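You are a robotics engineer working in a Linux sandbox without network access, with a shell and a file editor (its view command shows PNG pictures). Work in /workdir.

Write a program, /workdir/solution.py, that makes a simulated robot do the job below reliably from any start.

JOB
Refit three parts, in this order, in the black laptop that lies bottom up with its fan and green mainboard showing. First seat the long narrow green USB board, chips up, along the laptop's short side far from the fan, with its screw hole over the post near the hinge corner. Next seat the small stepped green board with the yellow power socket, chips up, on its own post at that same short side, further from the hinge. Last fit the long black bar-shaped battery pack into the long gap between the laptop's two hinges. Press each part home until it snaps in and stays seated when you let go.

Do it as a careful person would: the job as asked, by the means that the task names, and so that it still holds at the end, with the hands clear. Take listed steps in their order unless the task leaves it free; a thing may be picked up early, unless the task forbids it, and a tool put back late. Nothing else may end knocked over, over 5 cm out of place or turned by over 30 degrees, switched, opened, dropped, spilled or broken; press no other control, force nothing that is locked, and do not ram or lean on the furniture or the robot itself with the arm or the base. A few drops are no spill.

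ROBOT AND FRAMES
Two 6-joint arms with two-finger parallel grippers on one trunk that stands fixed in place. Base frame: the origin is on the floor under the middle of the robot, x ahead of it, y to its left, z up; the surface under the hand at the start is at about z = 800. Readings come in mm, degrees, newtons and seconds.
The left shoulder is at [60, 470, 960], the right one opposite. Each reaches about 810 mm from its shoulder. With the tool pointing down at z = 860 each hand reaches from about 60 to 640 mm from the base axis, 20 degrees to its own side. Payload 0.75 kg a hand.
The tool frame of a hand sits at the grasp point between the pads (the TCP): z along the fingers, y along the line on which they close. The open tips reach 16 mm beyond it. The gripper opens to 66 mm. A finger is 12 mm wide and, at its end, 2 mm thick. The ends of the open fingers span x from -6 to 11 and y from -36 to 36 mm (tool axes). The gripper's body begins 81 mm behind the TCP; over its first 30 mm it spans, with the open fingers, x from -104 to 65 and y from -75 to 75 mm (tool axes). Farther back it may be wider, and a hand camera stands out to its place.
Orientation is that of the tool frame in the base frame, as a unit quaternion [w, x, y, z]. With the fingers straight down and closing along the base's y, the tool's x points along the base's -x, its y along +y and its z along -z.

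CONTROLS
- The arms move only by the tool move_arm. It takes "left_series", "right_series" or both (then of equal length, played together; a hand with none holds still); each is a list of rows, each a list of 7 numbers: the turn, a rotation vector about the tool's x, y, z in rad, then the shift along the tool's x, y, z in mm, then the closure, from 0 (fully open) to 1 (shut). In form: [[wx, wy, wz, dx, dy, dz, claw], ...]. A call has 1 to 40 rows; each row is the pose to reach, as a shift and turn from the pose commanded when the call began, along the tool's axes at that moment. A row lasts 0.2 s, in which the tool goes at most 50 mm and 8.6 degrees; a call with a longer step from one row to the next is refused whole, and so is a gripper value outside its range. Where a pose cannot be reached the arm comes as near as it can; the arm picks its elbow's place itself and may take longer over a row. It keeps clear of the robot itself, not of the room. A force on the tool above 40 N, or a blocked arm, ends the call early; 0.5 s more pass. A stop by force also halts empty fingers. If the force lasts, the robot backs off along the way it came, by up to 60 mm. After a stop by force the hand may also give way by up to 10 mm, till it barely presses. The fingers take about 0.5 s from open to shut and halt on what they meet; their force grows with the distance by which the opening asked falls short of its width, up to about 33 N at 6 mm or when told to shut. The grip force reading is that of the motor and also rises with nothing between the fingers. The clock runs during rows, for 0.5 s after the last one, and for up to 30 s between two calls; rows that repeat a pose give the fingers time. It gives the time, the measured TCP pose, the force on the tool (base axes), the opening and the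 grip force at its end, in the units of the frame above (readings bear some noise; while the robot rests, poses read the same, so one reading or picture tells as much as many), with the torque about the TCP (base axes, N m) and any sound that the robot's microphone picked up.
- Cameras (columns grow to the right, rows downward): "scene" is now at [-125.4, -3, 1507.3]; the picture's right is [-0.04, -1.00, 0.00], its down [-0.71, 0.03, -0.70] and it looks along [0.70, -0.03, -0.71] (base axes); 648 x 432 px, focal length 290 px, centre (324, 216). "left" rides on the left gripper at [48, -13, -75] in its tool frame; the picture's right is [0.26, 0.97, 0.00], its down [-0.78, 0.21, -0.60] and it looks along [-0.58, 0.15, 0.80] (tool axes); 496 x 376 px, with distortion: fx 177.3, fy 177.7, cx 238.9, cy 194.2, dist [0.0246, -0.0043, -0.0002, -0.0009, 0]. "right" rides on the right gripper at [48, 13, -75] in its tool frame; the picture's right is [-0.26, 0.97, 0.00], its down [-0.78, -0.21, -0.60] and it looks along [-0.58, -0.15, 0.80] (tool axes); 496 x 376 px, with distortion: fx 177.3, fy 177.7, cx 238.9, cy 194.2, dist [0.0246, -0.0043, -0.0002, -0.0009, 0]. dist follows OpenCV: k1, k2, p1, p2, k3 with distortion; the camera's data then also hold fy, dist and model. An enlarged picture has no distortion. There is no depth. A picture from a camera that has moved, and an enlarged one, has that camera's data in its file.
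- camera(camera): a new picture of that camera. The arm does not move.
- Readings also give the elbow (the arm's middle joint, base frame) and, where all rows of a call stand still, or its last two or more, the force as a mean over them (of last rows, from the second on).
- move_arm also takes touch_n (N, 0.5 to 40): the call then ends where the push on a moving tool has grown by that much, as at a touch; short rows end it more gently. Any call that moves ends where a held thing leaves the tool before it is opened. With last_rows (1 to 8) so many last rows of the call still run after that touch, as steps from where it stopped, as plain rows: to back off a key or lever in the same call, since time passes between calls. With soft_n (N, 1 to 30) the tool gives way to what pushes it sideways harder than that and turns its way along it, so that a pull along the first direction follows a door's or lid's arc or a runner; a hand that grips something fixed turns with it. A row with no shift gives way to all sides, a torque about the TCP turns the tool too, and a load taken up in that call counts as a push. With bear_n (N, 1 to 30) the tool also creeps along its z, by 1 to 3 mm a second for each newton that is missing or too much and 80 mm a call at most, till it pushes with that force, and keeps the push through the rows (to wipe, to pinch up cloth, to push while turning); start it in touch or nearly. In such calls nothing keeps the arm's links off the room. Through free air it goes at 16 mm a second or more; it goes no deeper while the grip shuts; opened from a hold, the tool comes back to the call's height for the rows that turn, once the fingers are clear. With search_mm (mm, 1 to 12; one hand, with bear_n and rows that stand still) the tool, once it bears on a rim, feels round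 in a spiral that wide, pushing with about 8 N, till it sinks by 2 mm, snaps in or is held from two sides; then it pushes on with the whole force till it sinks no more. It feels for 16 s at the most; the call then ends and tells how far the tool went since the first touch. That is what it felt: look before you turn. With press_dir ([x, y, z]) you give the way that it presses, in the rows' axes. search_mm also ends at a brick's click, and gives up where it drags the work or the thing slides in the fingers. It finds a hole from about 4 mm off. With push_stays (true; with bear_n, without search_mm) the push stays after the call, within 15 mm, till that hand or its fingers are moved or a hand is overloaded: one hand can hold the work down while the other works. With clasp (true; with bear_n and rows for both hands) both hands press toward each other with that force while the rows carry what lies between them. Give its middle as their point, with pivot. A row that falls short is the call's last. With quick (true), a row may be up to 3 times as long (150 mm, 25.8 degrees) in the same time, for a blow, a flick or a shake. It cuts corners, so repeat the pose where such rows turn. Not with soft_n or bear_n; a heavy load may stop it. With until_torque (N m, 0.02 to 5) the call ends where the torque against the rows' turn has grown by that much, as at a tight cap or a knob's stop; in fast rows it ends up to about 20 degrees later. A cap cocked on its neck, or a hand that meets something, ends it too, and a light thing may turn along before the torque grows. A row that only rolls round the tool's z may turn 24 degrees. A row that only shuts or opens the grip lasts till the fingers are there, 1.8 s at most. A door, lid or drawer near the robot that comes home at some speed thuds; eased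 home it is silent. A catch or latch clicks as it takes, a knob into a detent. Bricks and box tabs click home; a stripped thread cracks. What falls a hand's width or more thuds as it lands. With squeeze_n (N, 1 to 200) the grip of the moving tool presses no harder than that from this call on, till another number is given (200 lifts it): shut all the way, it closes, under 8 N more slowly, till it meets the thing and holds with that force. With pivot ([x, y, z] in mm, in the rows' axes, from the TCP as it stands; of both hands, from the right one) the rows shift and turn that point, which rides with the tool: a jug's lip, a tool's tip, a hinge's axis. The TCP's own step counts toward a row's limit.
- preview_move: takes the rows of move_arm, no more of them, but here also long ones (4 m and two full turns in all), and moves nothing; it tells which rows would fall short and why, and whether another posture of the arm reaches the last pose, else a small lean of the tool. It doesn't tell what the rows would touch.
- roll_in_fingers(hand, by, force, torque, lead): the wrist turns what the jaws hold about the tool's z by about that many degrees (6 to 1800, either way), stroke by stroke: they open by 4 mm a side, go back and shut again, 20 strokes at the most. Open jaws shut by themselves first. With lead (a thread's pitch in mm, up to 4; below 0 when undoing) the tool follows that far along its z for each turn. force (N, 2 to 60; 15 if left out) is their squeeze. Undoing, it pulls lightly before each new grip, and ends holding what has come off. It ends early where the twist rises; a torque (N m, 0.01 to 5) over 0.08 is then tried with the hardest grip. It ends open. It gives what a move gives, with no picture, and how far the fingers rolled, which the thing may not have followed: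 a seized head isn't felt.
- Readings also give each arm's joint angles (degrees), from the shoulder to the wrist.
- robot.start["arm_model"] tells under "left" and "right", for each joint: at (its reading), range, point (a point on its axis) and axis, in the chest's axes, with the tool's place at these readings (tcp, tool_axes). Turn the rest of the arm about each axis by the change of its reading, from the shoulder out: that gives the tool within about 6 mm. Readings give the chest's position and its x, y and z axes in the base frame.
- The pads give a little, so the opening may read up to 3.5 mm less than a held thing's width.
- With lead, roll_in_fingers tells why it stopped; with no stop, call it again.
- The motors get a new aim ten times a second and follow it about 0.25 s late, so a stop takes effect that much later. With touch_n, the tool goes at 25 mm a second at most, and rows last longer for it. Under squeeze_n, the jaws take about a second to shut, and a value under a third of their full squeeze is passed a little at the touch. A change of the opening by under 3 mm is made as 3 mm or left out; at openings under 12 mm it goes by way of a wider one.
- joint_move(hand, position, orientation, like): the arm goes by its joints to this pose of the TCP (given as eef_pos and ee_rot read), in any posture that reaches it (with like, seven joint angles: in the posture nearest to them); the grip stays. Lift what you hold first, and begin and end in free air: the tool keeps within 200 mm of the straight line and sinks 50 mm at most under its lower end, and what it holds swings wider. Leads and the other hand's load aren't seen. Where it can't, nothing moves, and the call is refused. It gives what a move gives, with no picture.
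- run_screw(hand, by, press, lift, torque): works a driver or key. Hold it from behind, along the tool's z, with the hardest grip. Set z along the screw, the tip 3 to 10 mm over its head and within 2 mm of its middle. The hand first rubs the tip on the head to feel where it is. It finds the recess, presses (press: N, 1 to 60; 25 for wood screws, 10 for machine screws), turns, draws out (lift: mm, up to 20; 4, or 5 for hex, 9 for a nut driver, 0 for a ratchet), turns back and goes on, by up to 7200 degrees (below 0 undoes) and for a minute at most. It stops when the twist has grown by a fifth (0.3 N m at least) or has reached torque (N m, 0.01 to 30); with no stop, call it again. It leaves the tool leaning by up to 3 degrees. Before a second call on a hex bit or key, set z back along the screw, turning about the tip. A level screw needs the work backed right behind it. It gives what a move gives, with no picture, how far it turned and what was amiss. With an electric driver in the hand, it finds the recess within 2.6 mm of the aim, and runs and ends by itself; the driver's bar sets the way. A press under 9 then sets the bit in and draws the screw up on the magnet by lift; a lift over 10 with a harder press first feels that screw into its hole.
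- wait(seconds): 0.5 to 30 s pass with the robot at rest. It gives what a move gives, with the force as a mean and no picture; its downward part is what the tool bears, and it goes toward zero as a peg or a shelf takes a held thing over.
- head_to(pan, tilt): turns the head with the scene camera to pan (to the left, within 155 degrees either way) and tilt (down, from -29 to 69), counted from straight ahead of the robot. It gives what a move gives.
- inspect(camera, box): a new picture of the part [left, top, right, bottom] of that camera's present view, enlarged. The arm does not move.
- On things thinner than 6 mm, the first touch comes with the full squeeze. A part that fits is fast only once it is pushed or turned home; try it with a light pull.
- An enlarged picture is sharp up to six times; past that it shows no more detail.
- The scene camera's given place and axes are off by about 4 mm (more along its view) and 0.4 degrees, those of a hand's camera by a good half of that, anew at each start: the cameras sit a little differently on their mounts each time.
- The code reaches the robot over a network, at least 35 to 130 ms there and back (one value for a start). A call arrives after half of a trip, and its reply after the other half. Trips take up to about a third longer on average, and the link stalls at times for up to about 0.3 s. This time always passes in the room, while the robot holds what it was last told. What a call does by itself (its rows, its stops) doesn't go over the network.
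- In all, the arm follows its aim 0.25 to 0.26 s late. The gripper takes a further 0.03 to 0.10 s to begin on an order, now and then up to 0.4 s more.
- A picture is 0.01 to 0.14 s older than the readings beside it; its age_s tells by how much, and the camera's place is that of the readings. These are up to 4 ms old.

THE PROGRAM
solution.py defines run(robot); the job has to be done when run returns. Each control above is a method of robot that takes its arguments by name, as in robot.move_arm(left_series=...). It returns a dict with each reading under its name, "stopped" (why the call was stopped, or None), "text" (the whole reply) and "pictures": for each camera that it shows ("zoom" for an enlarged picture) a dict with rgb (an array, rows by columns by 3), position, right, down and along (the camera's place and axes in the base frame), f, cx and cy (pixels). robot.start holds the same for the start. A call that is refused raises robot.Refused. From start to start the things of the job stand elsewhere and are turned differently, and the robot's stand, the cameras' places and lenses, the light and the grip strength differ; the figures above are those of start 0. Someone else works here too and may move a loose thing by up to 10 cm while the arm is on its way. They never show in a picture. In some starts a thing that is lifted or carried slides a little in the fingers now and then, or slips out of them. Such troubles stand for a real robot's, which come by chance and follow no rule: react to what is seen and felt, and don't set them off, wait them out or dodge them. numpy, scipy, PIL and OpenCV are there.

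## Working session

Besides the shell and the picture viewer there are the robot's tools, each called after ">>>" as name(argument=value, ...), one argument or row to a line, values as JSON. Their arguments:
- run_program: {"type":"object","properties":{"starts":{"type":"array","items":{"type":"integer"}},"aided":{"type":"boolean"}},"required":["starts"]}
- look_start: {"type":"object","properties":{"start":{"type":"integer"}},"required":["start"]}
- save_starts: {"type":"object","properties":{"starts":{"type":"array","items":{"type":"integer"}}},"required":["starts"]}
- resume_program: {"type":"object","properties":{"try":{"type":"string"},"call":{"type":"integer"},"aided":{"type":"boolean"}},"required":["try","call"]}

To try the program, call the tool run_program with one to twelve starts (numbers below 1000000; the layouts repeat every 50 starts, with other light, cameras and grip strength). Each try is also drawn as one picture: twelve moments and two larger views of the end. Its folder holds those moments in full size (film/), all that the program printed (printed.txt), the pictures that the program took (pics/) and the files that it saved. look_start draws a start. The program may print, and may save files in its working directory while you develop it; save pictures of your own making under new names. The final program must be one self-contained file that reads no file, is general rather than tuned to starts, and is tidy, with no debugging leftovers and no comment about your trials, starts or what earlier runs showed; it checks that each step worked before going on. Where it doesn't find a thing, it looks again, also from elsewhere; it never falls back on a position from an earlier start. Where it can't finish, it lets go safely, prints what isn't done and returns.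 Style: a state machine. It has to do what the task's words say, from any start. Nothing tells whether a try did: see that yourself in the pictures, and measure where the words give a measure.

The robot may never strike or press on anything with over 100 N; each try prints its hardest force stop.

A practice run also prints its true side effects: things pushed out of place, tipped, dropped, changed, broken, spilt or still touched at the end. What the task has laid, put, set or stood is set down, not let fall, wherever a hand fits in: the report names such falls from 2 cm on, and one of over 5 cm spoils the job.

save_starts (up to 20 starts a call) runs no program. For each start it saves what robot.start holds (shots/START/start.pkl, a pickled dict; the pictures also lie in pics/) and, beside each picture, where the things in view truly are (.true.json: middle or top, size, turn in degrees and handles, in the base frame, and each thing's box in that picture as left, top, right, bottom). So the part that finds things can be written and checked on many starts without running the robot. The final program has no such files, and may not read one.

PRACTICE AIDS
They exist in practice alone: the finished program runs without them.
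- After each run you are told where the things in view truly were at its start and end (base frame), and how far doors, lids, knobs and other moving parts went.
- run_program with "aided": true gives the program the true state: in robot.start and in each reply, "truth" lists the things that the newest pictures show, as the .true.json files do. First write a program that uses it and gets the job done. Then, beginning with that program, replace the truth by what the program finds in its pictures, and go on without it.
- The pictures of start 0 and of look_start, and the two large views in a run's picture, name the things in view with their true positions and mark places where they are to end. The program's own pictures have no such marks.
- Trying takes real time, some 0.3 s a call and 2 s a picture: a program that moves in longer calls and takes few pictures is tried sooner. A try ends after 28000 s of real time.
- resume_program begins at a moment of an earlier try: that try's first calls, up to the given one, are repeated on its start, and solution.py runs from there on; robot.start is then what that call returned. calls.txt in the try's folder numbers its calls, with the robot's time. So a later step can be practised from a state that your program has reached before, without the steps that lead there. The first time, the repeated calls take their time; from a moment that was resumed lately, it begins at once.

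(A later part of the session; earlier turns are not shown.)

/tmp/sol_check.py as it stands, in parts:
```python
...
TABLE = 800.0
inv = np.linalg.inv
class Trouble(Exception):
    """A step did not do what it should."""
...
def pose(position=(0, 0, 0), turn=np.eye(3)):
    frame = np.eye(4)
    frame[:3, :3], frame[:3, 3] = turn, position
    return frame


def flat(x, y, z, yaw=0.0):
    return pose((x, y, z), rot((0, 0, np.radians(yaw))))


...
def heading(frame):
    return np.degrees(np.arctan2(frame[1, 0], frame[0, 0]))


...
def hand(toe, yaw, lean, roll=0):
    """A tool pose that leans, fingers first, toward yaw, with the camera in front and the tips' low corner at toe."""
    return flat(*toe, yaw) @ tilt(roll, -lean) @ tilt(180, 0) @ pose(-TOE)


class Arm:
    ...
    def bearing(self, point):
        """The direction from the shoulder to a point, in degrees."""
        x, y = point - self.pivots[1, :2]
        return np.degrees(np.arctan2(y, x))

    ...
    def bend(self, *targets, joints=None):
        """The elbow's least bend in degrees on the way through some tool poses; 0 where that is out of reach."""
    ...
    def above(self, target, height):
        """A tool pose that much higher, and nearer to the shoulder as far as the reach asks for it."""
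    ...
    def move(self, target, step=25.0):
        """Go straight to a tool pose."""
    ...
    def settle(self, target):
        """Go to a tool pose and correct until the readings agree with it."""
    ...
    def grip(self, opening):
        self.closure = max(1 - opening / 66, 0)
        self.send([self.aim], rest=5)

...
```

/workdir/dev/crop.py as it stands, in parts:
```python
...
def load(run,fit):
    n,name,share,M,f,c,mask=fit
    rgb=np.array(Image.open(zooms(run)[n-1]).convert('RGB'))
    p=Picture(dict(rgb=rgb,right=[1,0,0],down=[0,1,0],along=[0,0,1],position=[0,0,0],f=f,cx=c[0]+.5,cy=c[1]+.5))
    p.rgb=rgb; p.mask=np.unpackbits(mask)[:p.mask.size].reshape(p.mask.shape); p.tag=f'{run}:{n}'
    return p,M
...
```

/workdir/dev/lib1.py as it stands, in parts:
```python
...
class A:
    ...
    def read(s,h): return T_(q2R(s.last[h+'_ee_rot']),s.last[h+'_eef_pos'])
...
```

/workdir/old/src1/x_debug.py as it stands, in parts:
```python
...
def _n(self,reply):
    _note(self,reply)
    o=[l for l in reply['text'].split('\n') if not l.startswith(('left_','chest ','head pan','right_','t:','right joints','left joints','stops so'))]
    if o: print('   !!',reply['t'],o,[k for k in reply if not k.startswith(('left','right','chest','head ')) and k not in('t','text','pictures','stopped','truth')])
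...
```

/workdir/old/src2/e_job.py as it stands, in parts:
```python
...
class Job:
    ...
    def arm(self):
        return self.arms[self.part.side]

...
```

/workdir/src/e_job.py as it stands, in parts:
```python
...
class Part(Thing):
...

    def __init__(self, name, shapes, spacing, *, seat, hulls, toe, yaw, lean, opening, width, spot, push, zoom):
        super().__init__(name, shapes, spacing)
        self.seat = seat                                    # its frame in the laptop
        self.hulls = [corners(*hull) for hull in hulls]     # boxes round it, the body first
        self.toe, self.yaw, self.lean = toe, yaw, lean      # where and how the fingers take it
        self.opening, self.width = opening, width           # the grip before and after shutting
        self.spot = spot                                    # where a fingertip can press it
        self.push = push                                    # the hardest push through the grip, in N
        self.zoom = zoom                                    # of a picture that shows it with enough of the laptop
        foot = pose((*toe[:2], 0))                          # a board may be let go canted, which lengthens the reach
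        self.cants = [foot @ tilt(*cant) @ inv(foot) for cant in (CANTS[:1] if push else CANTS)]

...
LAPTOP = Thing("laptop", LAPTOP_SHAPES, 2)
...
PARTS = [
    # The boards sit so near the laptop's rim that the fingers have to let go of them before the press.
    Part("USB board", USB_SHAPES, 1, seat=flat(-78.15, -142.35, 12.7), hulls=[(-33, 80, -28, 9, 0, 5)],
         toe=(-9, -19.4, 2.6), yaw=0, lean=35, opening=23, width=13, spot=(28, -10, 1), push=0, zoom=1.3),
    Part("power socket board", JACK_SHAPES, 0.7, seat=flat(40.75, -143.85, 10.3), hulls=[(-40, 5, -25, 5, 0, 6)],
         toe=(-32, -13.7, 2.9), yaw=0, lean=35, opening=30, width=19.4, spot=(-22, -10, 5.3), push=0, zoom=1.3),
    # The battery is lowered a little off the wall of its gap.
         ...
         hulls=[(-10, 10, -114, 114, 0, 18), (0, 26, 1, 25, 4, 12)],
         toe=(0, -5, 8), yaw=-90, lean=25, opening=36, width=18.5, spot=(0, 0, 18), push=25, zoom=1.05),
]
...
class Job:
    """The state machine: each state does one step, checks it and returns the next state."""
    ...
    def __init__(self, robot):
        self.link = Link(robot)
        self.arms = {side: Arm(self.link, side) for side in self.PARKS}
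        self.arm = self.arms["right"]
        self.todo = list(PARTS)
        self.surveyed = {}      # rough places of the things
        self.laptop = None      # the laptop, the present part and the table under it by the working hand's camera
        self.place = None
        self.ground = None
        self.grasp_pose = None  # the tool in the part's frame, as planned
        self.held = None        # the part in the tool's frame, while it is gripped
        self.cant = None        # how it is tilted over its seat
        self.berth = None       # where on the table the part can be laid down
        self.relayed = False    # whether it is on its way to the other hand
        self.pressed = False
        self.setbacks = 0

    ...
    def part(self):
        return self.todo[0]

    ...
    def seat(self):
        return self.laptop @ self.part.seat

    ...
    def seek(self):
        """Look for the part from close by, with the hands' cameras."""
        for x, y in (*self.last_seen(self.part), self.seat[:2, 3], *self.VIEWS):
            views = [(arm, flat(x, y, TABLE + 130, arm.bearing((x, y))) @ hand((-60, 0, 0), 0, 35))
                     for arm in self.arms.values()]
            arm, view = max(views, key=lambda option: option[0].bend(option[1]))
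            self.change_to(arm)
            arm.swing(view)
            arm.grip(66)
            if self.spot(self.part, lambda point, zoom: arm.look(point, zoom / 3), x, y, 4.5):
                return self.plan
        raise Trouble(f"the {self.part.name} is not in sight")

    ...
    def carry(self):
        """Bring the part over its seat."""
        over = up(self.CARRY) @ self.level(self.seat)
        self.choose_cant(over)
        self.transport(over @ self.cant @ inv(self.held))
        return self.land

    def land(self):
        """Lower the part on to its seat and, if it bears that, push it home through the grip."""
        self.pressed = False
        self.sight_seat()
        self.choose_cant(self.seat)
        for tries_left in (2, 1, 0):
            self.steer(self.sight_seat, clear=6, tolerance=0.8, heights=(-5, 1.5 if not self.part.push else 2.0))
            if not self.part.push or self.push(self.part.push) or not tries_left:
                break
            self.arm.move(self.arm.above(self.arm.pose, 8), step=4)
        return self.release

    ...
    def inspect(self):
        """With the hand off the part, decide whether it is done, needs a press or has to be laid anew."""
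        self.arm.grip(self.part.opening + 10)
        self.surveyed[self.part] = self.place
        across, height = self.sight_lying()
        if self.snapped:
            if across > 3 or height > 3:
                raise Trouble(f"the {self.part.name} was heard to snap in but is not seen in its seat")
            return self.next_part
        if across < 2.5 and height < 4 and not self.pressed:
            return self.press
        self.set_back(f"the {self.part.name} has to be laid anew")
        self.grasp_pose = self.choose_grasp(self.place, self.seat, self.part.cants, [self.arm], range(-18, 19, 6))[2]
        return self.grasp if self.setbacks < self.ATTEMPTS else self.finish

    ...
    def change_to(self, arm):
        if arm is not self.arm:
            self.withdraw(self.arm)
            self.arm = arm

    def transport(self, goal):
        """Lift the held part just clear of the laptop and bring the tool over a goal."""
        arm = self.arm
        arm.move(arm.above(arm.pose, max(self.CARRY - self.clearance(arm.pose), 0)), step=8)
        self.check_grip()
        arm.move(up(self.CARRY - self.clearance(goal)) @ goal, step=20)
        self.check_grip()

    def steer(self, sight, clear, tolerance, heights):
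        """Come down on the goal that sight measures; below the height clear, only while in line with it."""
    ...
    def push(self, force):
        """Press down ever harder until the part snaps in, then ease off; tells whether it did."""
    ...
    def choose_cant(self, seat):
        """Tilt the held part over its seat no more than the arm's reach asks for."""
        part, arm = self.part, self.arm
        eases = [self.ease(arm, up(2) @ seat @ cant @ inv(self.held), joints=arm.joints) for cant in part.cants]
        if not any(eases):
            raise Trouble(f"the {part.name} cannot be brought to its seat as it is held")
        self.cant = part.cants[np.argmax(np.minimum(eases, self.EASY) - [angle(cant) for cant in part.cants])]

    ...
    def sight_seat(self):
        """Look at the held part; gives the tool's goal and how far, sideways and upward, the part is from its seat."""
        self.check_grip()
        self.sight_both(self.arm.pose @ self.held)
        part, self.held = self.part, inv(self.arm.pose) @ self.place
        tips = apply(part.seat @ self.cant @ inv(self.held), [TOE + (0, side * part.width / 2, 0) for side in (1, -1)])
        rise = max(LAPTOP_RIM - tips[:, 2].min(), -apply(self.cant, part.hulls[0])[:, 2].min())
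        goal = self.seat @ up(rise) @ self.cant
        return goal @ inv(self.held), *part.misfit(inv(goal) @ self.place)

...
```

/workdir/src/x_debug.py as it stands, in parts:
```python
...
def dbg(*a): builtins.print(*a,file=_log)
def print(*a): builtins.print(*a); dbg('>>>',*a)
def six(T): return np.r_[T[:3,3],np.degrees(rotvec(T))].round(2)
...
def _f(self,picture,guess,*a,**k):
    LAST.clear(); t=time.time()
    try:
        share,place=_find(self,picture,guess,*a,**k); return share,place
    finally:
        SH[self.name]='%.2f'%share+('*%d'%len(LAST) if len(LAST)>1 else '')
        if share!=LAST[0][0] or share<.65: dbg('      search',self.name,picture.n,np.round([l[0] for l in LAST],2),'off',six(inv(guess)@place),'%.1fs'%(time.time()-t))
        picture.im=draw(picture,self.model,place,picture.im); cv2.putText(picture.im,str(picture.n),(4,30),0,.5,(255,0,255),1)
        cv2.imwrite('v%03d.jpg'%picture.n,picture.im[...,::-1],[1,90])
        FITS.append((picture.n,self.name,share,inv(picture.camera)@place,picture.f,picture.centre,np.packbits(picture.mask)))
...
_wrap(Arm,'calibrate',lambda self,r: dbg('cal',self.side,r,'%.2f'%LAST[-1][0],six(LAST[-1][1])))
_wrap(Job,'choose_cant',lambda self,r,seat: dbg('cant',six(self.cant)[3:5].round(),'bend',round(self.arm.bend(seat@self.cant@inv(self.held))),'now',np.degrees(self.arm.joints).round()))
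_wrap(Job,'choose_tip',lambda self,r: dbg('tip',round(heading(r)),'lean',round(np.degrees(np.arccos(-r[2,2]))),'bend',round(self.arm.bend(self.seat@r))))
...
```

```bash
cd /workdir; ./ss 027 0 1 5 7
```

```text
#### 0
plan right lean 35 False [118, 95]
   grasp(6): 15 g 0.88 [0 -0.1 -0.9] [-0 0.2 0.3] 13.1 grasp_pose [-0 -35 -0] bend 119
OFFSET (1.8, 0)
   rel(14): 29 s 0.88 0.95 [-1 -0 2.4] [-0.2 0.2 -0.4] toe [-9 -19.5 1.5] 13.1 cant [0 0] bend 96
   lie: 30 s 0.85 0.96 [-0.7 0 -0.5] [-0.1 -0.2 -0.4] toe [-3.6 -20.4 34.4] 32.9
tip 0 lean 35 bend 88
   snap
   lie: 32 s 0.87 0.93 [-0 0 -0.3] [-0.3 -0 -0.3] toe [27.9 -8.9 26.5] 32.9
plan right lean 35 False [89, 77]
   grasp(7): 40 g 0.87 [0.2 -0.2 -1] [1 0.6 1.6] 19.6 grasp_pose [-0 -35 -0] bend 90
OFFSET (1.8, 0)
   rel(7): 47 s 0.80 0.84 [0.4 -0.9 6.5] [-0.5 -0.4 0.2] toe [-31.7 -13.7 1] 19.6 cant [0 0] bend 81
   lie: 48 s 0.90*4 0.83 [0.4 0.1 1.3] [-1 -3.5 2.5] toe [-27.3 -13.4 32.9] 39.6
tip 0 lean 35 bend 75
   snap
   lie: 50 s 0.86 0.82 [0.1 -0 -0] [-0.3 -0.1 1.4] toe [-22.6 -9.5 29.7] 40.0
>>> All three parts are seated.
end 166.4
#### 1
plan right lean 35 False [105, 91]
   grasp(6): 15 g 0.88 [0 -0.1 0.2] [-0.4 -0.2 0.2] 13.0 grasp_pose [-0 -35 -0] bend 106
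OFFSET (0, 1.8)
   rel(16): 31 s 0.84 0.95 [-0.2 -1.1 2.7] [-0.8 0.1 -0.7] toe [-9.1 -19.5 2.6] 13.0 cant [0 0] bend 92
   lie: 32 s 0.83 0.95 [0.1 -0 -0.3] [-0.3 -0.1 -1] toe [-8.7 -18.3 33.6] 33.0
tip 0 lean 35 bend 85
   snap
   lie: 34 s 0.83 0.94 [0 0 -0.2] [-0.4 0 -0.9] toe [28.3 -10.7 24.4] 33.0
plan right lean 35 False [78, 72]
   grasp(7): 42 g 0.79 [-0.4 -0.2 -0.1] [-0.2 -0 -0.2] 19.4 grasp_pose [-0 -35 -0] bend 80
OFFSET (0, 1.8)
   rel(11): 53 s 0.75*10 0.82 [-0.6 0.6 4.2] [0.1 -0.4 0.3] toe [-32.4 -13.9 3.2] 19.4 cant [0 0] bend 73
   lie: 54 s 0.84*4 0.80 [0.3 0.3 0.9] [-1.8 -4.3 -3] toe [-30.4 -14.5 32.4] 40.3
tip 0 lean 35 bend 71
   snap
   lie: 56 s 0.78*10 0.80 [-0.1 0.2 -0.1] [-0.3 -0.5 -4.9] toe [-21.3 -9.3 32] 40.0
>>> All three parts are seated.
end 184.4
#### 5
plan right lean 35 False [116, 93]
   grasp(7): 16 g 0.86 [-0 -0.1 -0.5] [-1.4 -0.1 -0.5] 13.0 grasp_pose [-0 -35 -0] bend 117
>>> carry: the right arm was stopped: stopped in row 6 (right hand): the held thing left the tool; the commanded pose is
plan right lean 35 False [116, 93]
   grasp(6): 29 g 0.86 [0.1 -0.1 0.3] [-1 0.1 -0.6] 13.0 grasp_pose [-0 -35 -0] bend 117
OFFSET (-1.8, 0)
   rel(10): 39 s 0.82 0.94 [1.1 0.1 1.9] [-0 -0 -0] toe [-9 -19.5 3] 13.0 cant [0 0] bend 93
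   lie: 40 s 0.81 0.94 [-0.3 0.1 -0] [-0.4 0.2 -0] toe [-11.7 -19.4 28.9] 33.0
tip 0 lean 35 bend 88
   snap
   lie: 42 s 0.84 0.94 [0 0 -0.2] [-0.4 0.2 0] toe [28.9 -9.3 25.2] 33.0
plan right lean 35 False [89, 83]
   grasp(6): 49 g 0.79 [-0.3 -0.2 -0.4] [1.7 0.4 1.2] 19.2 grasp_pose [-0 -35 -0] bend 91
OFFSET (-1.8, 0)
   rel(11): 60 s 0.80 0.86 [0.2 -0.6 6] [0.6 0.6 0.3] toe [-32.1 -13.6 1.3] 19.2 cant [0 0] bend 88
   lie: 61 s 0.83 0.83 [-0 -0.1 1.7] [-0 -1.5 0.3] toe [-33.2 -13.8 32.1] 40.3
tip 0 lean 35 bend 82
   snap
   lie: 63 s 0.81 0.80 [-0 -0 0] [-0.4 -0.4 -1.3] toe [-22.5 -9.7 30.6] 40.0
>>> All three parts are seated.
end 197.1
#### 7
plan right lean 35 False [109, 86]
   grasp(6): 15 g 0.84 [-0.8 -0.1 -0.6] [-0.6 0.8 -0.3] 12.9 grasp_pose [-0 -35 -0] bend 109
OFFSET (0, -1.8)
   rel(5): 20 s 0.79 0.93 [-0.9 -0.2 2.1] [-0.6 0.2 -0.1] toe [-9.9 -19.5 2.1] 12.9 cant [0 0] bend 86
   lie: 21 s 0.77*10 0.92 [-0.9 -2 -0.1] [-0.6 0.1 0] toe [-7.9 -18.4 30.3] 33.0
tip 0 lean 35 bend 79
   snap
   lie: 23 s 0.80*4 0.93 [0 0 -0.1] [-0.7 0.2 0.1] toe [27.3 -11.6 25] 33.0
plan right lean 35 False [79, 67]
   grasp(8): 32 g 0.76*10 [-0 -0.2 -0.5] [1.6 -0 1.5] 19.6 grasp_pose [-0 -35 -0] bend 76
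OFFSET (0, -1.8)
   rel(9): 41 s 0.74*10 0.79 [-0.4 0.2 3.6] [-0.7 -0.4 -0.3] toe [-32.1 -13.8 2.2] 19.6 cant [0 0] bend 71
   lie: 42 s 0.79*4 0.80 [-0.2 -0.3 1.9] [-2.6 -3.4 3] toe [-29.4 -15 33.2] 40.6
tip 0 lean 35 bend 64
   snap
   lie: 44 s 0.77*10 0.79 [0 -0.1 0] [-0.2 -0.5 2.8] toe [-22 -8.9 29.7] 40.0
>>> All three parts are seated.
end 134.0
```

```bash
cd /workdir; ./lg 027 1 "== land" "== release" | grep -v search; ./lg 027 0 "== land" "== release" | grep -v search
```

```text
== land 41.0 usb
16 s 0.83 0.94*10 [1.9 9.5 18.6] [-0.5 -0.3 0.4] toe [-9 -19.5 2.7] F [-7 -15.37 2.08] 13.0
cant [0 0] bend 92 now [62 34 89 -41 48 -95]
17 s 0.82 0.94 [2 9.7 18.7] [-0.6 -0.4 0.3] toe [-9 -19.5 2.7] F [-7 -15.37 2.08] 13.0
18 s 0.78 0.94 [-1 0.2 6.2] [0.2 0.4 0.1] toe [-9 -19.5 2.8] F [-0.18 -1.32 -2.74] 13.0
19 s 0.81 0.95 [-0.1 0.7 7.7] [0.3 0 0.1] toe [-9 -19.5 2.7] F [-0.03 -1.12 -2.08] 13.0
20 s 0.84 0.95 [-1.1 -0.3 4.2] [-0.1 0.5 0] toe [-9 -19.5 2.6] F [-6.5 -12.79 3.98] 13.0
21 s 0.81 0.95 [-0.8 -0.3 4.6] [0.1 0.5 0.1] toe [-9 -19.4 2.6] F [-2.29 -4.07 -1.4] 13.0
22 s 0.84 0.95 [-0 -1.3 0.9] [-0.7 -0 -0.4] toe [-9 -19.5 2.7] F [-3.95 -10.56 3.52] 13.0
23 s 0.86 0.95 [-0 -0.3 5] [-0.4 -0.2 -0.4] toe [-9 -19.5 2.7] F [2.23 3.27 -8.1] 13.0
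24 s 0.85 0.95 [0.4 -1.5 1] [-0.8 -0.1 -0.6] toe [-9 -19.5 2.7] F [-5.2 -9.29 3.93] 13.0
25 s 0.84 0.95 [0.1 -1.1 1.8] [-0.7 0 -0.5] toe [-9 -19.5 2.6] F [5.46 8.93 -7.81] 13.0
26 s 0.81 0.95 [0.6 1 6.3] [0.3 -0.2 -0.3] toe [-9 -19.5 2.6] F [7.83 14.92 -7.6] 13.0
27 s 0.80 0.95 [-0.8 1.3 6.2] [0.1 -0.1 -0.2] toe [-9 -19.5 2.6] F [2.07 2.58 -3.07] 13.0
28 s 0.81 0.95 [-0.8 0.5 6.2] [-0.2 -0.2 -0.2] toe [-9 -19.5 2.8] F [1.12 1.82 -2.21] 13.0
29 s 0.85 0.95 [0.1 -1.3 2.1] [-0.6 -0.1 -0.8] toe [-9.1 -19.5 2.7] F [-4.43 -8.21 4.64] 13.0
30 s 0.83 0.95 [-0.2 -1.3 2.2] [-0.8 0 -0.6] toe [-9.1 -19.5 2.6] F [0.14 -2.54 -8.11] 13.0
31 s 0.84 0.95 [-0.2 -1.1 2.7] [-0.8 0.1 -0.7] toe [-9.1 -19.5 2.6] F [-0.07 -1.61 -8.68] 13.0
== land 37.7 usb
16 s 0.88 0.96*4 [5.7 -4 16.7] [-1.1 -0.7 -0] toe [-9 -19.5 1.7] F [-7.93 -15.26 2.17] 13.1
cant [0 0] bend 96 now [60 31 95 -45 45 -89]
17 s 0.87 0.96 [5.7 -4 16.8] [-1.2 -0.7 -0] toe [-9 -19.5 1.6] F [-7.93 -15.26 2.17] 13.1
18 s 0.88 0.95 [0.2 1 8.2] [-0.6 -0.2 -0.1] toe [-9 -19.5 1.5] F [5.14 9.6 0.09] 13.1
19 s 0.88 0.95 [0.7 -1 9.1] [-0.9 -0.3 -0.5] toe [-9 -19.4 1.5] F [-4.53 -9.87 -1.92] 13.1
20 s 0.88 0.95 [0.9 -0.3 9.3] [-0.4 -0.4 -0.9] toe [-9 -19.5 1.7] F [0 -0.57 0.18] 13.1
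21 s 0.87 0.95 [-0.4 0.2 8.4] [-0.5 0.1 -0.7] toe [-9 -19.5 1.6] F [-2.38 -2.38 -1.13] 13.1
22 s 0.85 0.95 [0 1.6 6.8] [0.3 -0.2 -0] toe [-9 -19.4 1.5] F [3.75 8.94 1.52] 13.1
23 s 0.88 0.95 [0.3 1.3 6.8] [0.1 -0.3 -0.1] toe [-9 -19.4 1.6] F [0.7 0.83 -0.86] 13.1
24 s 0.88 0.95 [0.4 1.2 6.7] [0.2 -0.4 -0.1] toe [-9 -19.5 1.7] F [0.97 0.49 -1.26] 13.1
25 s 0.87 0.95 [-0.7 -0.5 5.9] [-0.5 0.1 0] toe [-9 -19.4 1.6] F [-2.87 -4.37 -1.14] 13.1
26 s 0.88 0.95 [0.2 1 4] [0 -0.1 -0.1] toe [-9 -19.5 1.6] F [-1.72 -1.31 4.89] 13.1
27 s 0.88 0.95 [-1.5 0.4 1.3] [-0.3 0.1 -0.2] toe [-9 -19.5 1.5] F [-1.86 -2.02 4.28] 13.1
28 s 0.87 0.95 [-1.3 0.1 1.1] [-0.5 0.2 -0.1] toe [-9 -19.5 1.5] F [1.58 6.83 -6.98] 13.1
29 s 0.88 0.95 [-1 -0 2.4] [-0.2 0.2 -0.4] toe [-9 -19.5 1.5] F [3.07 10.59 -7.79] 13.1
```

```bash
cd /workdir; python3 - <<'E'
p='src/e_job.py'; s=open(p).read()
def rep(a,b,n=1):
    global s
    assert s.count(a)==n,(a,s.count(a))
    s=s.replace(a,b)
def between(a,b,new):
    global s
    i=s.index(a); j=s.index(b,i); s=s[:i]+new+s[j:]
rep('''        self.choose_cant(over)
        self.transport(over @ self.cant @ inv(self.held))
''','''        self.transport(over @ self.choose_cant(over) @ inv(self.held))
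''')
between('        self.pressed = False\n        self.sight_seat()','            self.arm.move(self.arm.above(self.arm.pose, 8), step=4)','''        part, self.cant, self.pressed = self.part, None, False
        for tries_left in (2, 1, 0):
            self.steer(self.sight_seat, clear=6, tolerance=part.play, heights=(-5, 2))
            if not part.push or self.push(part.push) or not tries_left:
                break
''')
rep("        self.cant = part.cants[np.argmax","        return part.cants[np.argmax")
rep('''        """Tilt the held part over its seat no more than the arm's reach asks for."""''','''        """The least tilt of the held part over its seat that the arm's reach asks for."""''')
rep('''        part, self.held = self.part, inv(self.arm.pose) @ self.place
''','''        part, self.held = self.part, inv(self.arm.pose) @ self.place
        if self.cant is None:
            self.cant = self.choose_cant(self.seat)
''')
rep("width, spot, push, zoom):","width, spot, play, push, zoom):")
rep('''        self.push = push  ''','''        self.play = play                                    # how far off its seat it may come down
        self.push = push  ''')
rep("spot=(28, -10, 1), push=0","spot=(28, -10, 1), play=1.2, push=0")
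rep("spot=(-22, -10, 5.3), push=0","spot=(-22, -10, 5.3), play=1.1, push=0")
rep("spot=(0, 0, 18), push=25","spot=(0, 0, 18), play=0.8, push=25")
rep('''        if across < 2.5 and height < 4 and not self.pressed:''','''        square = abs(heading(inv(self.seat) @ self.place)) < 4 + self.setbacks
        if across < 2.5 and height < 4 and square and not self.pressed:''')
open(p,'w').write(s)
p='src/x_debug.py'; s=open(p).read()
rep("six(self.cant)[3:5].round(),'bend',round(self.arm.bend(seat@self.cant@inv(self.held)))","six(r)[3:5].round(),'bend',round(self.arm.bend(seat@r@inv(self.held)))")
open(p,'w').write(s)
E
cat > src/x_drop.py <<'E'
_land=Job.land; _n={}; _rng=[]
def land(self):
    if not _rng: _rng.append(np.random.default_rng(int(self.surveyed[LAPTOP][0,3]*100)))
    n=_n[self.part.name]=_n.get(self.part.name,-1)+1
    if n>=2: return _land(self)
    self.cant=None; goal,_,_=self.sight_seat(); r=_rng[0]
    o=np.r_[r.normal(0,8,2),r.uniform(10,20),r.normal(0,4)]
    if n==0: o[1]=-abs(o[1])*1.5
    dbg('DROP',o.round())
    c=pose(self.part.model.centre)
    self.arm.settle(self.seat@c@flat(*o)@inv(c)@inv(self.held))
    self.arm.grip(self.part.opening); self.arm.grip(0)
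    raise Trouble('dropped')
Job.land=land
E
./mk src/x_debug.py src/x_drop.py
```

```text
(no output)
```

>>> run_program(
  starts=[2,6],
)

```text
start 2: the program ran to its end; ended at 348 s after 358 calls; force stops 0; side effects: jack board tipped; picture: runs/028_start2/film.png
truly, at the start (base frame, mm): opened laptop middle [523.0, 130.0, 814.0], turned -93.0 degrees; laptop battery pack middle [333.0, 150.0, 809.0], turned -90.0 degrees; cooling fan middle [496.0, 243.0, 814.0], turned to -0.0 degrees (shut 0.0, open 360.0); usb board middle [460.0, -149.0, 803.0], turned -90.0 degrees; laptop lid middle [531.0, 130.0, 803.0], turned to -0.0 degrees (shut 0.0, open 135.0); clock battery middle [584.0, 291.0, 819.0], turned -93.0 degrees; power jack board middle [579.0, -142.0, 803.0], turned -90.0 degrees; wireless card middle [662.0, -298.0, 801.0], turned -78.0 degrees
truly, at the end (base frame, mm): opened laptop middle [523.0, 130.0, 814.0], turned -93.0 degrees; cooling fan middle [496.0, 243.0, 814.0], turned to 0.0 degrees (shut 0.0, open 360.0); clock battery middle [584.0, 291.0, 819.0], turned -93.0 degrees; clock battery lead middle [594.0, 263.0, 818.0]; clock battery plug middle [605.0, 250.0, 816.0], turned -93.0 degrees; wireless card middle [662.0, -298.0, 801.0], turned -78.0 degrees; laptop battery pack middle [333.0, 150.0, 809.0], turned -90.0 degrees; laptop lid middle [532.0, 130.0, 803.0], turned to -0.0 degrees (shut 0.0, open 135.0); power jack board middle [545.0, -42.0, 814.0], turned -68.0 degrees; usb board middle [460.0, -18.0, 815.0], turned -93.0 degrees; black aerial plug middle [528.0, 83.0, 811.0], turned -69.0 degrees; grey aerial plug middle [536.0, 80.0, 811.0], turned -62.0 degrees; nylon spudger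 middle [607.0, 670.0, 802.0], turned -89.0 degrees; small screw middle [770.0, 303.0, 802.0], turned 20.0 degrees; dust brush middle [635.0, 675.0, 808.0], turned -86.0 degrees; black aerial lead middle [518.0, 31.0, 811.0]
truly, parts that move: cooling fan turns from 0 (shut) to 360 (open) degrees: -0 at the start, -0 to -0 on the way, 0 at the end; laptop lid turns from 0 (shut) to 135 (open) degrees: -0 at the start, -0 to -0 on the way, -0 at the end; right top drawer slides from 0 (shut) to 340 (open) mm: 0 at the start, 0 to 0 on the way, 0 at the end
land: dropped
the USB board has to be laid anew
land: dropped
the USB board has to be laid anew
land: dropped
seek: the place is out of reach
seek: the place is out of reach
seek: the place is out of reach
seek: the place is out of reach
seek: the place is out of reach
seek: the place is out of reach
seek: the place is out of reach
seek: the place is out of reach
seek: the place is out of reach
Not done: power socket board, battery pack

start 6: the program ran to its end; ended at 352 s after 357 calls; force stops 0; side effects: jack board tipped; picture: runs/028_start6/film.png
truly, at the start (base frame, mm): opened laptop middle [518.0, 128.0, 814.0], turned -78.0 degrees; laptop battery pack middle [333.0, 200.0, 809.0], turned -90.0 degrees; cooling fan middle [463.0, 230.0, 814.0], turned to -0.0 degrees (shut 0.0, open 360.0); laptop lid middle [526.0, 130.0, 803.0], turned to -0.0 degrees (shut 0.0, open 135.0); usb board middle [460.0, -99.0, 803.0], turned -90.0 degrees; clock battery middle [535.0, 299.0, 819.0], turned -78.0 degrees; power jack board middle [578.0, -92.0, 803.0], turned -90.0 degrees
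truly, at the end (base frame, mm): opened laptop middle [518.0, 128.0, 814.0], turned -78.0 degrees; clock battery middle [535.0, 299.0, 819.0], turned -78.0 degrees; cooling fan middle [463.0, 230.0, 814.0], turned to -0.0 degrees (shut 0.0, open 360.0); laptop battery pack middle [333.0, 200.0, 809.0], turned -90.0 degrees; wireless card middle [662.0, -248.0, 801.0], turned -78.0 degrees; laptop lid middle [526.0, 130.0, 803.0], turned to -0.0 degrees (shut 0.0, open 135.0); usb board middle [495.0, -31.0, 815.0], turned -78.0 degrees; red tester screwdriver middle [800.0, -338.0, 811.0], turned -123.0 degrees
truly, parts that move: cooling fan turns from 0 (shut) to 360 (open) degrees: -0 at the start, -0 to -0 on the way, -0 at the end; laptop lid turns from 0 (shut) to 135 (open) degrees: -0 at the start, -0 to -0 on the way, -0 at the end; right top drawer slides from 0 (shut) to 340 (open) mm: 0 at the start, 0 to 0 on the way, 0 at the end
land: dropped
the USB board has to be laid anew
land: dropped
the USB board has to be laid anew
land: dropped
seek: the place is out of reach
seek: the place is out of reach
seek: the place is out of reach
seek: the place is out of reach
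seek: the place is out of reach
seek: the place is out of reach
seek: the place is out of reach
seek: the place is out of reach
seek: the place is out of reach
Not done: power socket board, battery pack
```

```bash
cd /workdir; ./ss 028 2 6 | uniq; ./lg 028 2 | grep -A14 "DROP" | tail -16; ls runs/028_start2/pics | tail -3;  ls runs/028_start2/v*| tail -3
```

```text
#### 2
plan right lean 35 False [109, 74]
   grasp(7): 22 g 0.83 [-0.6 -0.1 -1.1] [-0 -0.4 -0.2] 13.0 grasp_pose [-0 -35 -0] bend 109
DROP [-5 -6 18 5]
>>> land: dropped
plan right lean 35 False [80, 74]
   lie: 33 s 0.76*10 0.91*4 [-5 -5.3 2.8] [-10.4 0.6 4] toe [-11.9 -16.6 56.9] 32.9
>>> the usb has to be laid anew
   grasp(13): 46 g 0.84 [0.5 -0.1 -0.9] [0.5 -0.4 -0.1] 13.0 grasp_pose [-0 -35 -0] bend 70
DROP [-4 -4 19 -1]
>>> land: dropped
plan right lean 35 False [75, 74]
   lie: 57 s 0.77*10 0.91*4 [-3.8 -3.9 4.2] [1 -0.2 -1.2] toe [-9.2 -7.5 56.7] 32.9
>>> the usb has to be laid anew
   grasp(6): 63 g 0.79 [-0.7 -0.1 0.4] [-0.9 -0.3 -0.6] 13.0 grasp_pose [-0 -35 -0] bend 77
   rel(6): 69 s 0.78 0.93 [-0.4 0 1.1] [0.1 -0 -0.1] toe [-9.7 -19.5 3] 13.0 cant [0 0] bend 73
   lie: 70 s 0.78*10 0.92 [-0.2 0 0] [-0.5 0.3 -0.1] toe [-10.5 -19.9 28.3] 32.9
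tip 0 lean 35 bend 65
   snap
   lie: 72 s 0.81 0.93 [0.1 0 -0.1] [-0.3 0.3 -0.1] toe [28.8 -9.6 25.8] 32.9
plan right lean 35 False [79, 52]
   grasp(9): 82 g 0.79*4 [-1 -0.2 -2.3] [-0.9 0.5 0.7] 19.4 grasp_pose [-0 -35 -0] bend 78
DROP [3 -12 12 -5]
>>> land: dropped
>>> seek: the place is out of reach
>>> Not done: jack, bat
end 347.8
#### 6
plan right lean 35 False [101, 86]
   grasp(6): 21 g 0.83 [-1.1 -0.2 0.6] [-0.6 -0.4 0.2] 13.1 grasp_pose [-0 -35 -0] bend 98
DROP [5 -15 17 -4]
>>> land: dropped
plan right lean 35 False [85, 86]
   lie: 32 s 0.76*10 0.88 [5.5 -15.7 4.4] [0.5 -0.1 -4.6] toe [-9.4 -25.6 55.3] 33.0
>>> the usb has to be laid anew
   grasp(13): 45 g 0.77*10 [0.5 -0.1 0.4] [-0.1 -0 0.1] 13.1 grasp_pose [-0 -35 -0] bend 83
DROP [6 1 10 0]
>>> land: dropped
plan right lean 35 False [84, 86]
   lie: 56 s 0.74*10 0.92 [6.1 1.4 0.3] [0 0.3 0.1] toe [-15.1 -23.3 59.1] 33.0
>>> the usb has to be laid anew
   grasp(6): 62 g 0.75*10 [-0.3 -0.2 0.1] [-0.9 0 -1.4] 13.1 grasp_pose [-0 -35 -0] bend 81
   rel(4): 66 s 0.76*10 0.92 [-0.1 -0.1 1.2] [-0.2 -0 0.1] toe [-9.3 -19.6 2.5] 13.1 cant [0 0] bend 82
   lie: 67 s 0.75*10 0.93 [-0 -0.3 -0] [-0.4 0.2 0] toe [-8.8 -19.8 30.2] 33.3
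tip 0 lean 35 bend 71
   snap
   lie: 69 s 0.80 0.93 [0.1 0 -0.1] [-0.1 0.4 0.1] toe [28.9 -7.7 27.5] 33.0
plan right lean 35 False [71, 57]
   grasp(7): 77 g 0.76*10 [0.8 -0.2 -0.9] [1 0.5 0.3] 19.5 grasp_pose [-0 -35 -0] bend 66
DROP [0 -6 15 -1]
>>> land: dropped
>>> seek: the place is out of reach
>>> Not done: jack, bat
end 352.0
--
DROP [3 -12 12 -5]
>>> land: dropped
== recover 223.4 jack
== survey 235.1 jack
spot laptop 85 [523.26 133.71 800 0 0 -2.94] 0.90
 search jack 87 [0.23 0.28 0.27 0.28 0.28 0.29 0.23 0.27 0.26 0.29 0.28 0.29 0.29 0.28 0.29 0.28 0.28 0.27 0.26 0.28 0.27 0.23 0.25 0.23 0.25 0.27 0.2
 0.45 0.46 0.45 0.2 0.45 0.47 0.47 0.26 0.46 0.45 0.47] off [-6.22 8.36 -4.48 -40.13 -2.19 10.92] 0.7s
 search jack 88 [0.21 0.26 0.29 0.31 0.27 0.3 0.27 0.26 0.3 0.29 0.32 0.3 0.31 0.22 0.29 0.33 0.3 0.34 0.29 0.33 0.34 0.28 0.3 0.33 0.35 0.34 0.32 0.3
 0.21 0.35 0.23 0.23 0.33 0.27 0.31 0.34 0.31 0.34 0.33] off [0.2 6.71 0.54 11.56 6.26 -3.26] 0.7s
 search jack 89 [0.24 0.27 0.22 0.22 0.27 0.23 0.23 0.26 0.22 0.21 0.25 0.24 0.25 0.25 0.27 0.26 0.26 0.24 0.26 0.27 0.24 0.29 0.24 0.24 0.26 0.28 0.2
 0.25 0.25 0.23 0.28 0.25 0.26 0.22 0.26 0.23 0.24 0.26] off [6.22 -2.86 6.57 -1.12 -0.72 3.13] 0.7s
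spot jack 89 None 0.27*50
 search jack 91 [0.24 0.27 0.27 0.29 0.27 0.26 0.23 0.26 0.27 0.29 0.28 0.26 0.28 0.29 0.29 0.26 0.28 0.26 0.26 0.27 0.27 0.23 0.26 0.26 0.25 0.27 0.2
 0.45 0.46 0.46 0.23 0.46 0.45 0.47 0.25 0.46 0.46 0.45] off [-9.46 8.09 -5.1 -40.09 -2.95 9.16] 0.7s
 search jack 92 [0.26 0.26 0.21 0.22 0.27 0.22 0.25 0.25 0.2 0.2 0.24 0.24 0.26 0.19 0.27 0.26 0.28 0.22 0.26 0.25 0.23 0.3 0.24 0.24 0.25 0.29 0.24 0
385_zoom.png
386_zoom.json
386_zoom.png
runs/028_start2/v207.jpg
runs/028_start2/v208.jpg
runs/028_start2/v209.jpg
```

View /workdir/runs/028_start6/film.png

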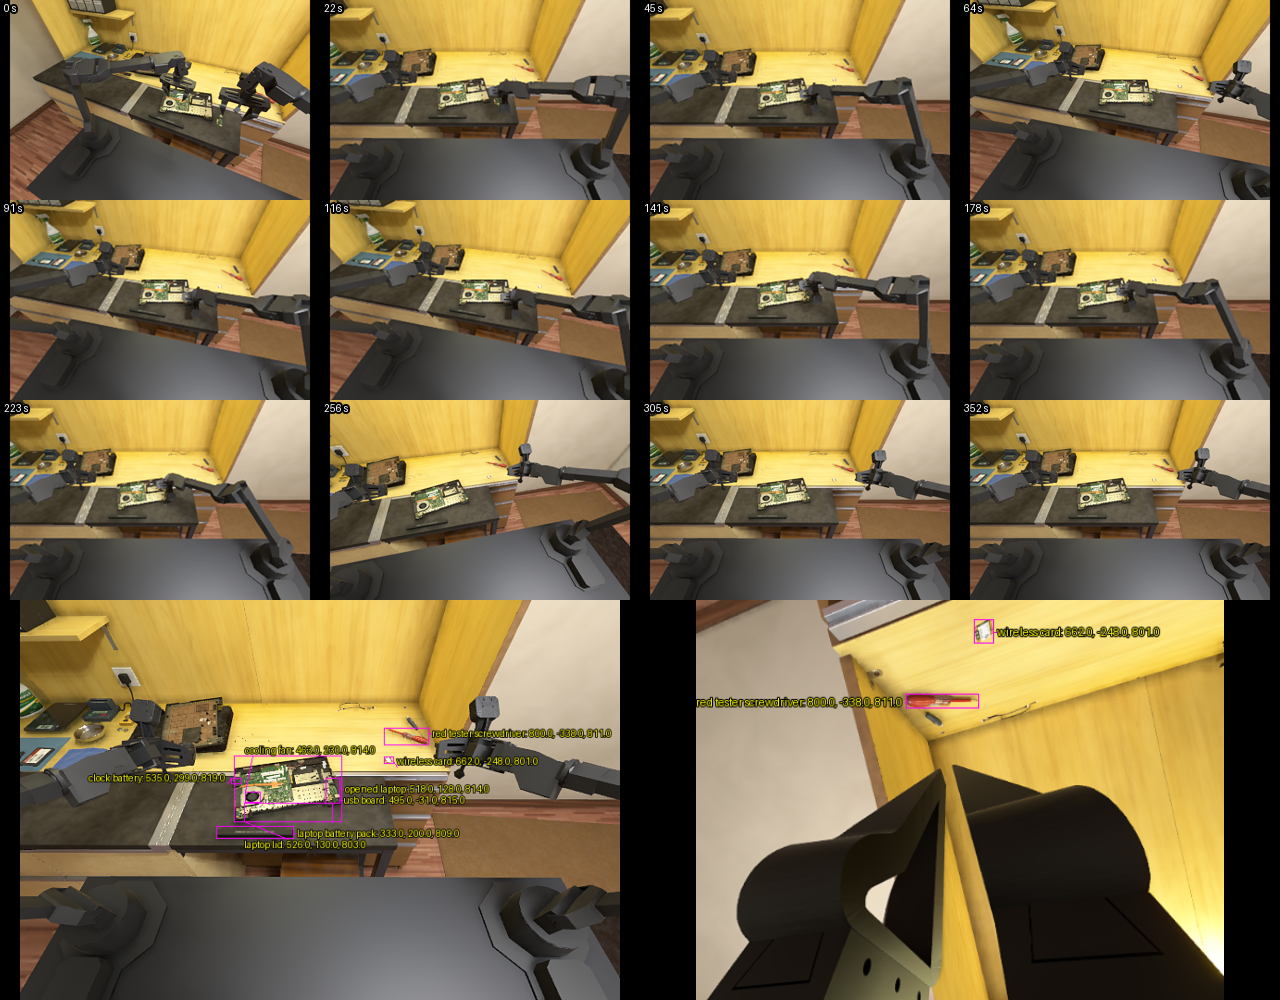

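```bash
cd /workdir; ./lg 028 6 | grep -B3 -A8 "DROP" | tail -12 | cut -c1-120; python3 - <<'E'
import json,glob,numpy as np,cv2
out=[]
for run,P in (('028_start2',(545,-42,814)),('028_start6',(580,-20,810))):
    fs=sorted(glob.glob(f'/workdir/runs/{run}/pics/*_zoom.json'))[-60:]
    best=None
    for f in fs:
        d=json.load(open(f)); R=np.array([d['right'],d['down'],d['along']]); q=R@(np.array(P)-d['position']); u=q[:2]/q[2]*d['f']+(d['cx'],d['cy'])
        if 110<u[0]<530 and 90<u[1]<340 and (best is None or d['f']>best[0]): best=(d['f'],f,u)
    print(best); im=cv2.imread(best[1][:-4]+'png'); u=best[2].astype(int)
    out.append(cv2.resize(im[u[1]-90:u[1]+90,u[0]-110:u[0]+110],None,fx=2.5,fy=2.5,interpolation=cv2.INTER_CUBIC))
cv2.imwrite('/workdir/pics/m.png',np.hstack(out))
E
```

```text
 search laptop 78 [0.21 0.77 0.77 0.31 0.6 0.13 0.14 0.77 0.77 0.56] off [5.3 3.47 -2.47 -0.5 0.9 0.38] 0.4s
78 s 0.76*10 0.77*10 [-6.6 -4.9 20.8] [-2.3 0.1 -0.7] toe [-31.2 -13.9 2.4] F [-18.53 -21.25 1] 19.5
cant [0 0] bend 53 now [48 52 54 -26 49 -131]
DROP [0 -6 15 -1]
>>> land: dropped
== recover 228.9 jack
== survey 241.7 jack
spot laptop 80 [515.53 119.05 800 0 0 11.45] 0.90
 search jack 82 [0.28 0.25 0.33 0.28 0.27 0.27 0.25 0.26 0.32 0.27 0.25 0.26 0.28 0.26 0.31 0.26 0.3 0.32 0.31 0.31 0.32
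 0.3 0.32 0.32 0.19 0.31 0.29 0.26 0.26 0.31 0.32 0.3] off [-3.01 1.61 -0.61 -3.23 -1.48 2.59] 0.7s
 search jack 83 [0.27 0.3 0.29 0.31 0.27 0.29 0.31 0.29 0.27 0.3 0.27 0.25 0.3 0.32 0.31 0.3 0.32 0.3 0.26 0.31 0.27 0.2
 0.31 0.35 0.31 0.27 0.35 0.35 0.3 0.26 0.34 0.32 0.34] off [8.8 -1.99 -8.79 12.3 -0.27 6.98] 0.7s
(1916.4, '/workdir/runs/028_start2/pics/327_zoom.json', array([358.58453257, 236.4362091 ]))
(1778.7, '/workdir/runs/028_start6/pics/329_zoom.json', array([271.31192704, 113.76011918]))
```

View /workdir/pics/m.png

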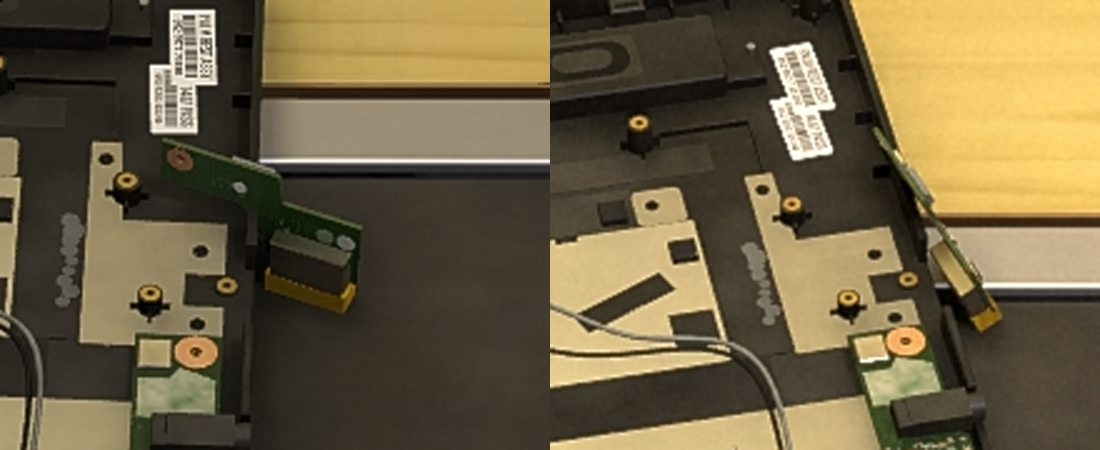

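```bash
cd /workdir; python3 - <<'E'
p='src/e_job.py'; s=open(p).read()
def between(a,b,new):
    global s
    i=s.index(a); j=s.index(b,i); s=s[:i]+new+s[j:]
between("            views = [(arm, flat(x, y, TABLE + 130","            self.change_to(arm)","""            views = [(arm, flat(x, y, TABLE + 90, arm.bearing((x, y)) + turn) @ hand((-50, 0, 0), 0, 35))
                     for arm in self.arms.values() for turn in (-30, 30)]
            arm, view = max(views, key=lambda option: option[0].bend(option[1]))
            if not arm.bend(view):
                continue
""")
open(p,'w').write(s)
E
cat > src/x_drop.py <<'E'
PARTS[:]=PARTS[1:]
_land=Job.land; _n={}; _rng=[]
def land(self):
    if not _rng: _rng.append(np.random.default_rng(int(self.surveyed[LAPTOP][0,3]*100)))
    n=_n[self.part.name]=_n.get(self.part.name,-1)+1
    if n>=2: return _land(self)
    self.cant=None; goal,_,_=self.sight_seat(); r=_rng[0]
    o=np.r_[r.normal(0,(6,2)[n],2),r.uniform(8,22),r.normal(0,(2,.7)[n])]
    if self.part is PARTS[0]: o[1]=abs(o[1])-2
    dbg('DROP',o.round())
    c=pose(self.part.model.centre)
    self.arm.settle(self.seat@c@flat(*o)@inv(c)@inv(self.held))
    self.arm.grip(self.part.opening); self.arm.grip(0)
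    raise Trouble('dropped')
Job.land=land
Job.ATTEMPTS=6
E
sed -i "s/np.round(\[l\[0\] for l in LAST\],2),'off'/'%.2f>%.2f'%(LAST[0][0],share),len(LAST),'off'/" src/x_debug.py
./mk src/x_debug.py src/x_drop.py
```

```text
(no output)
```

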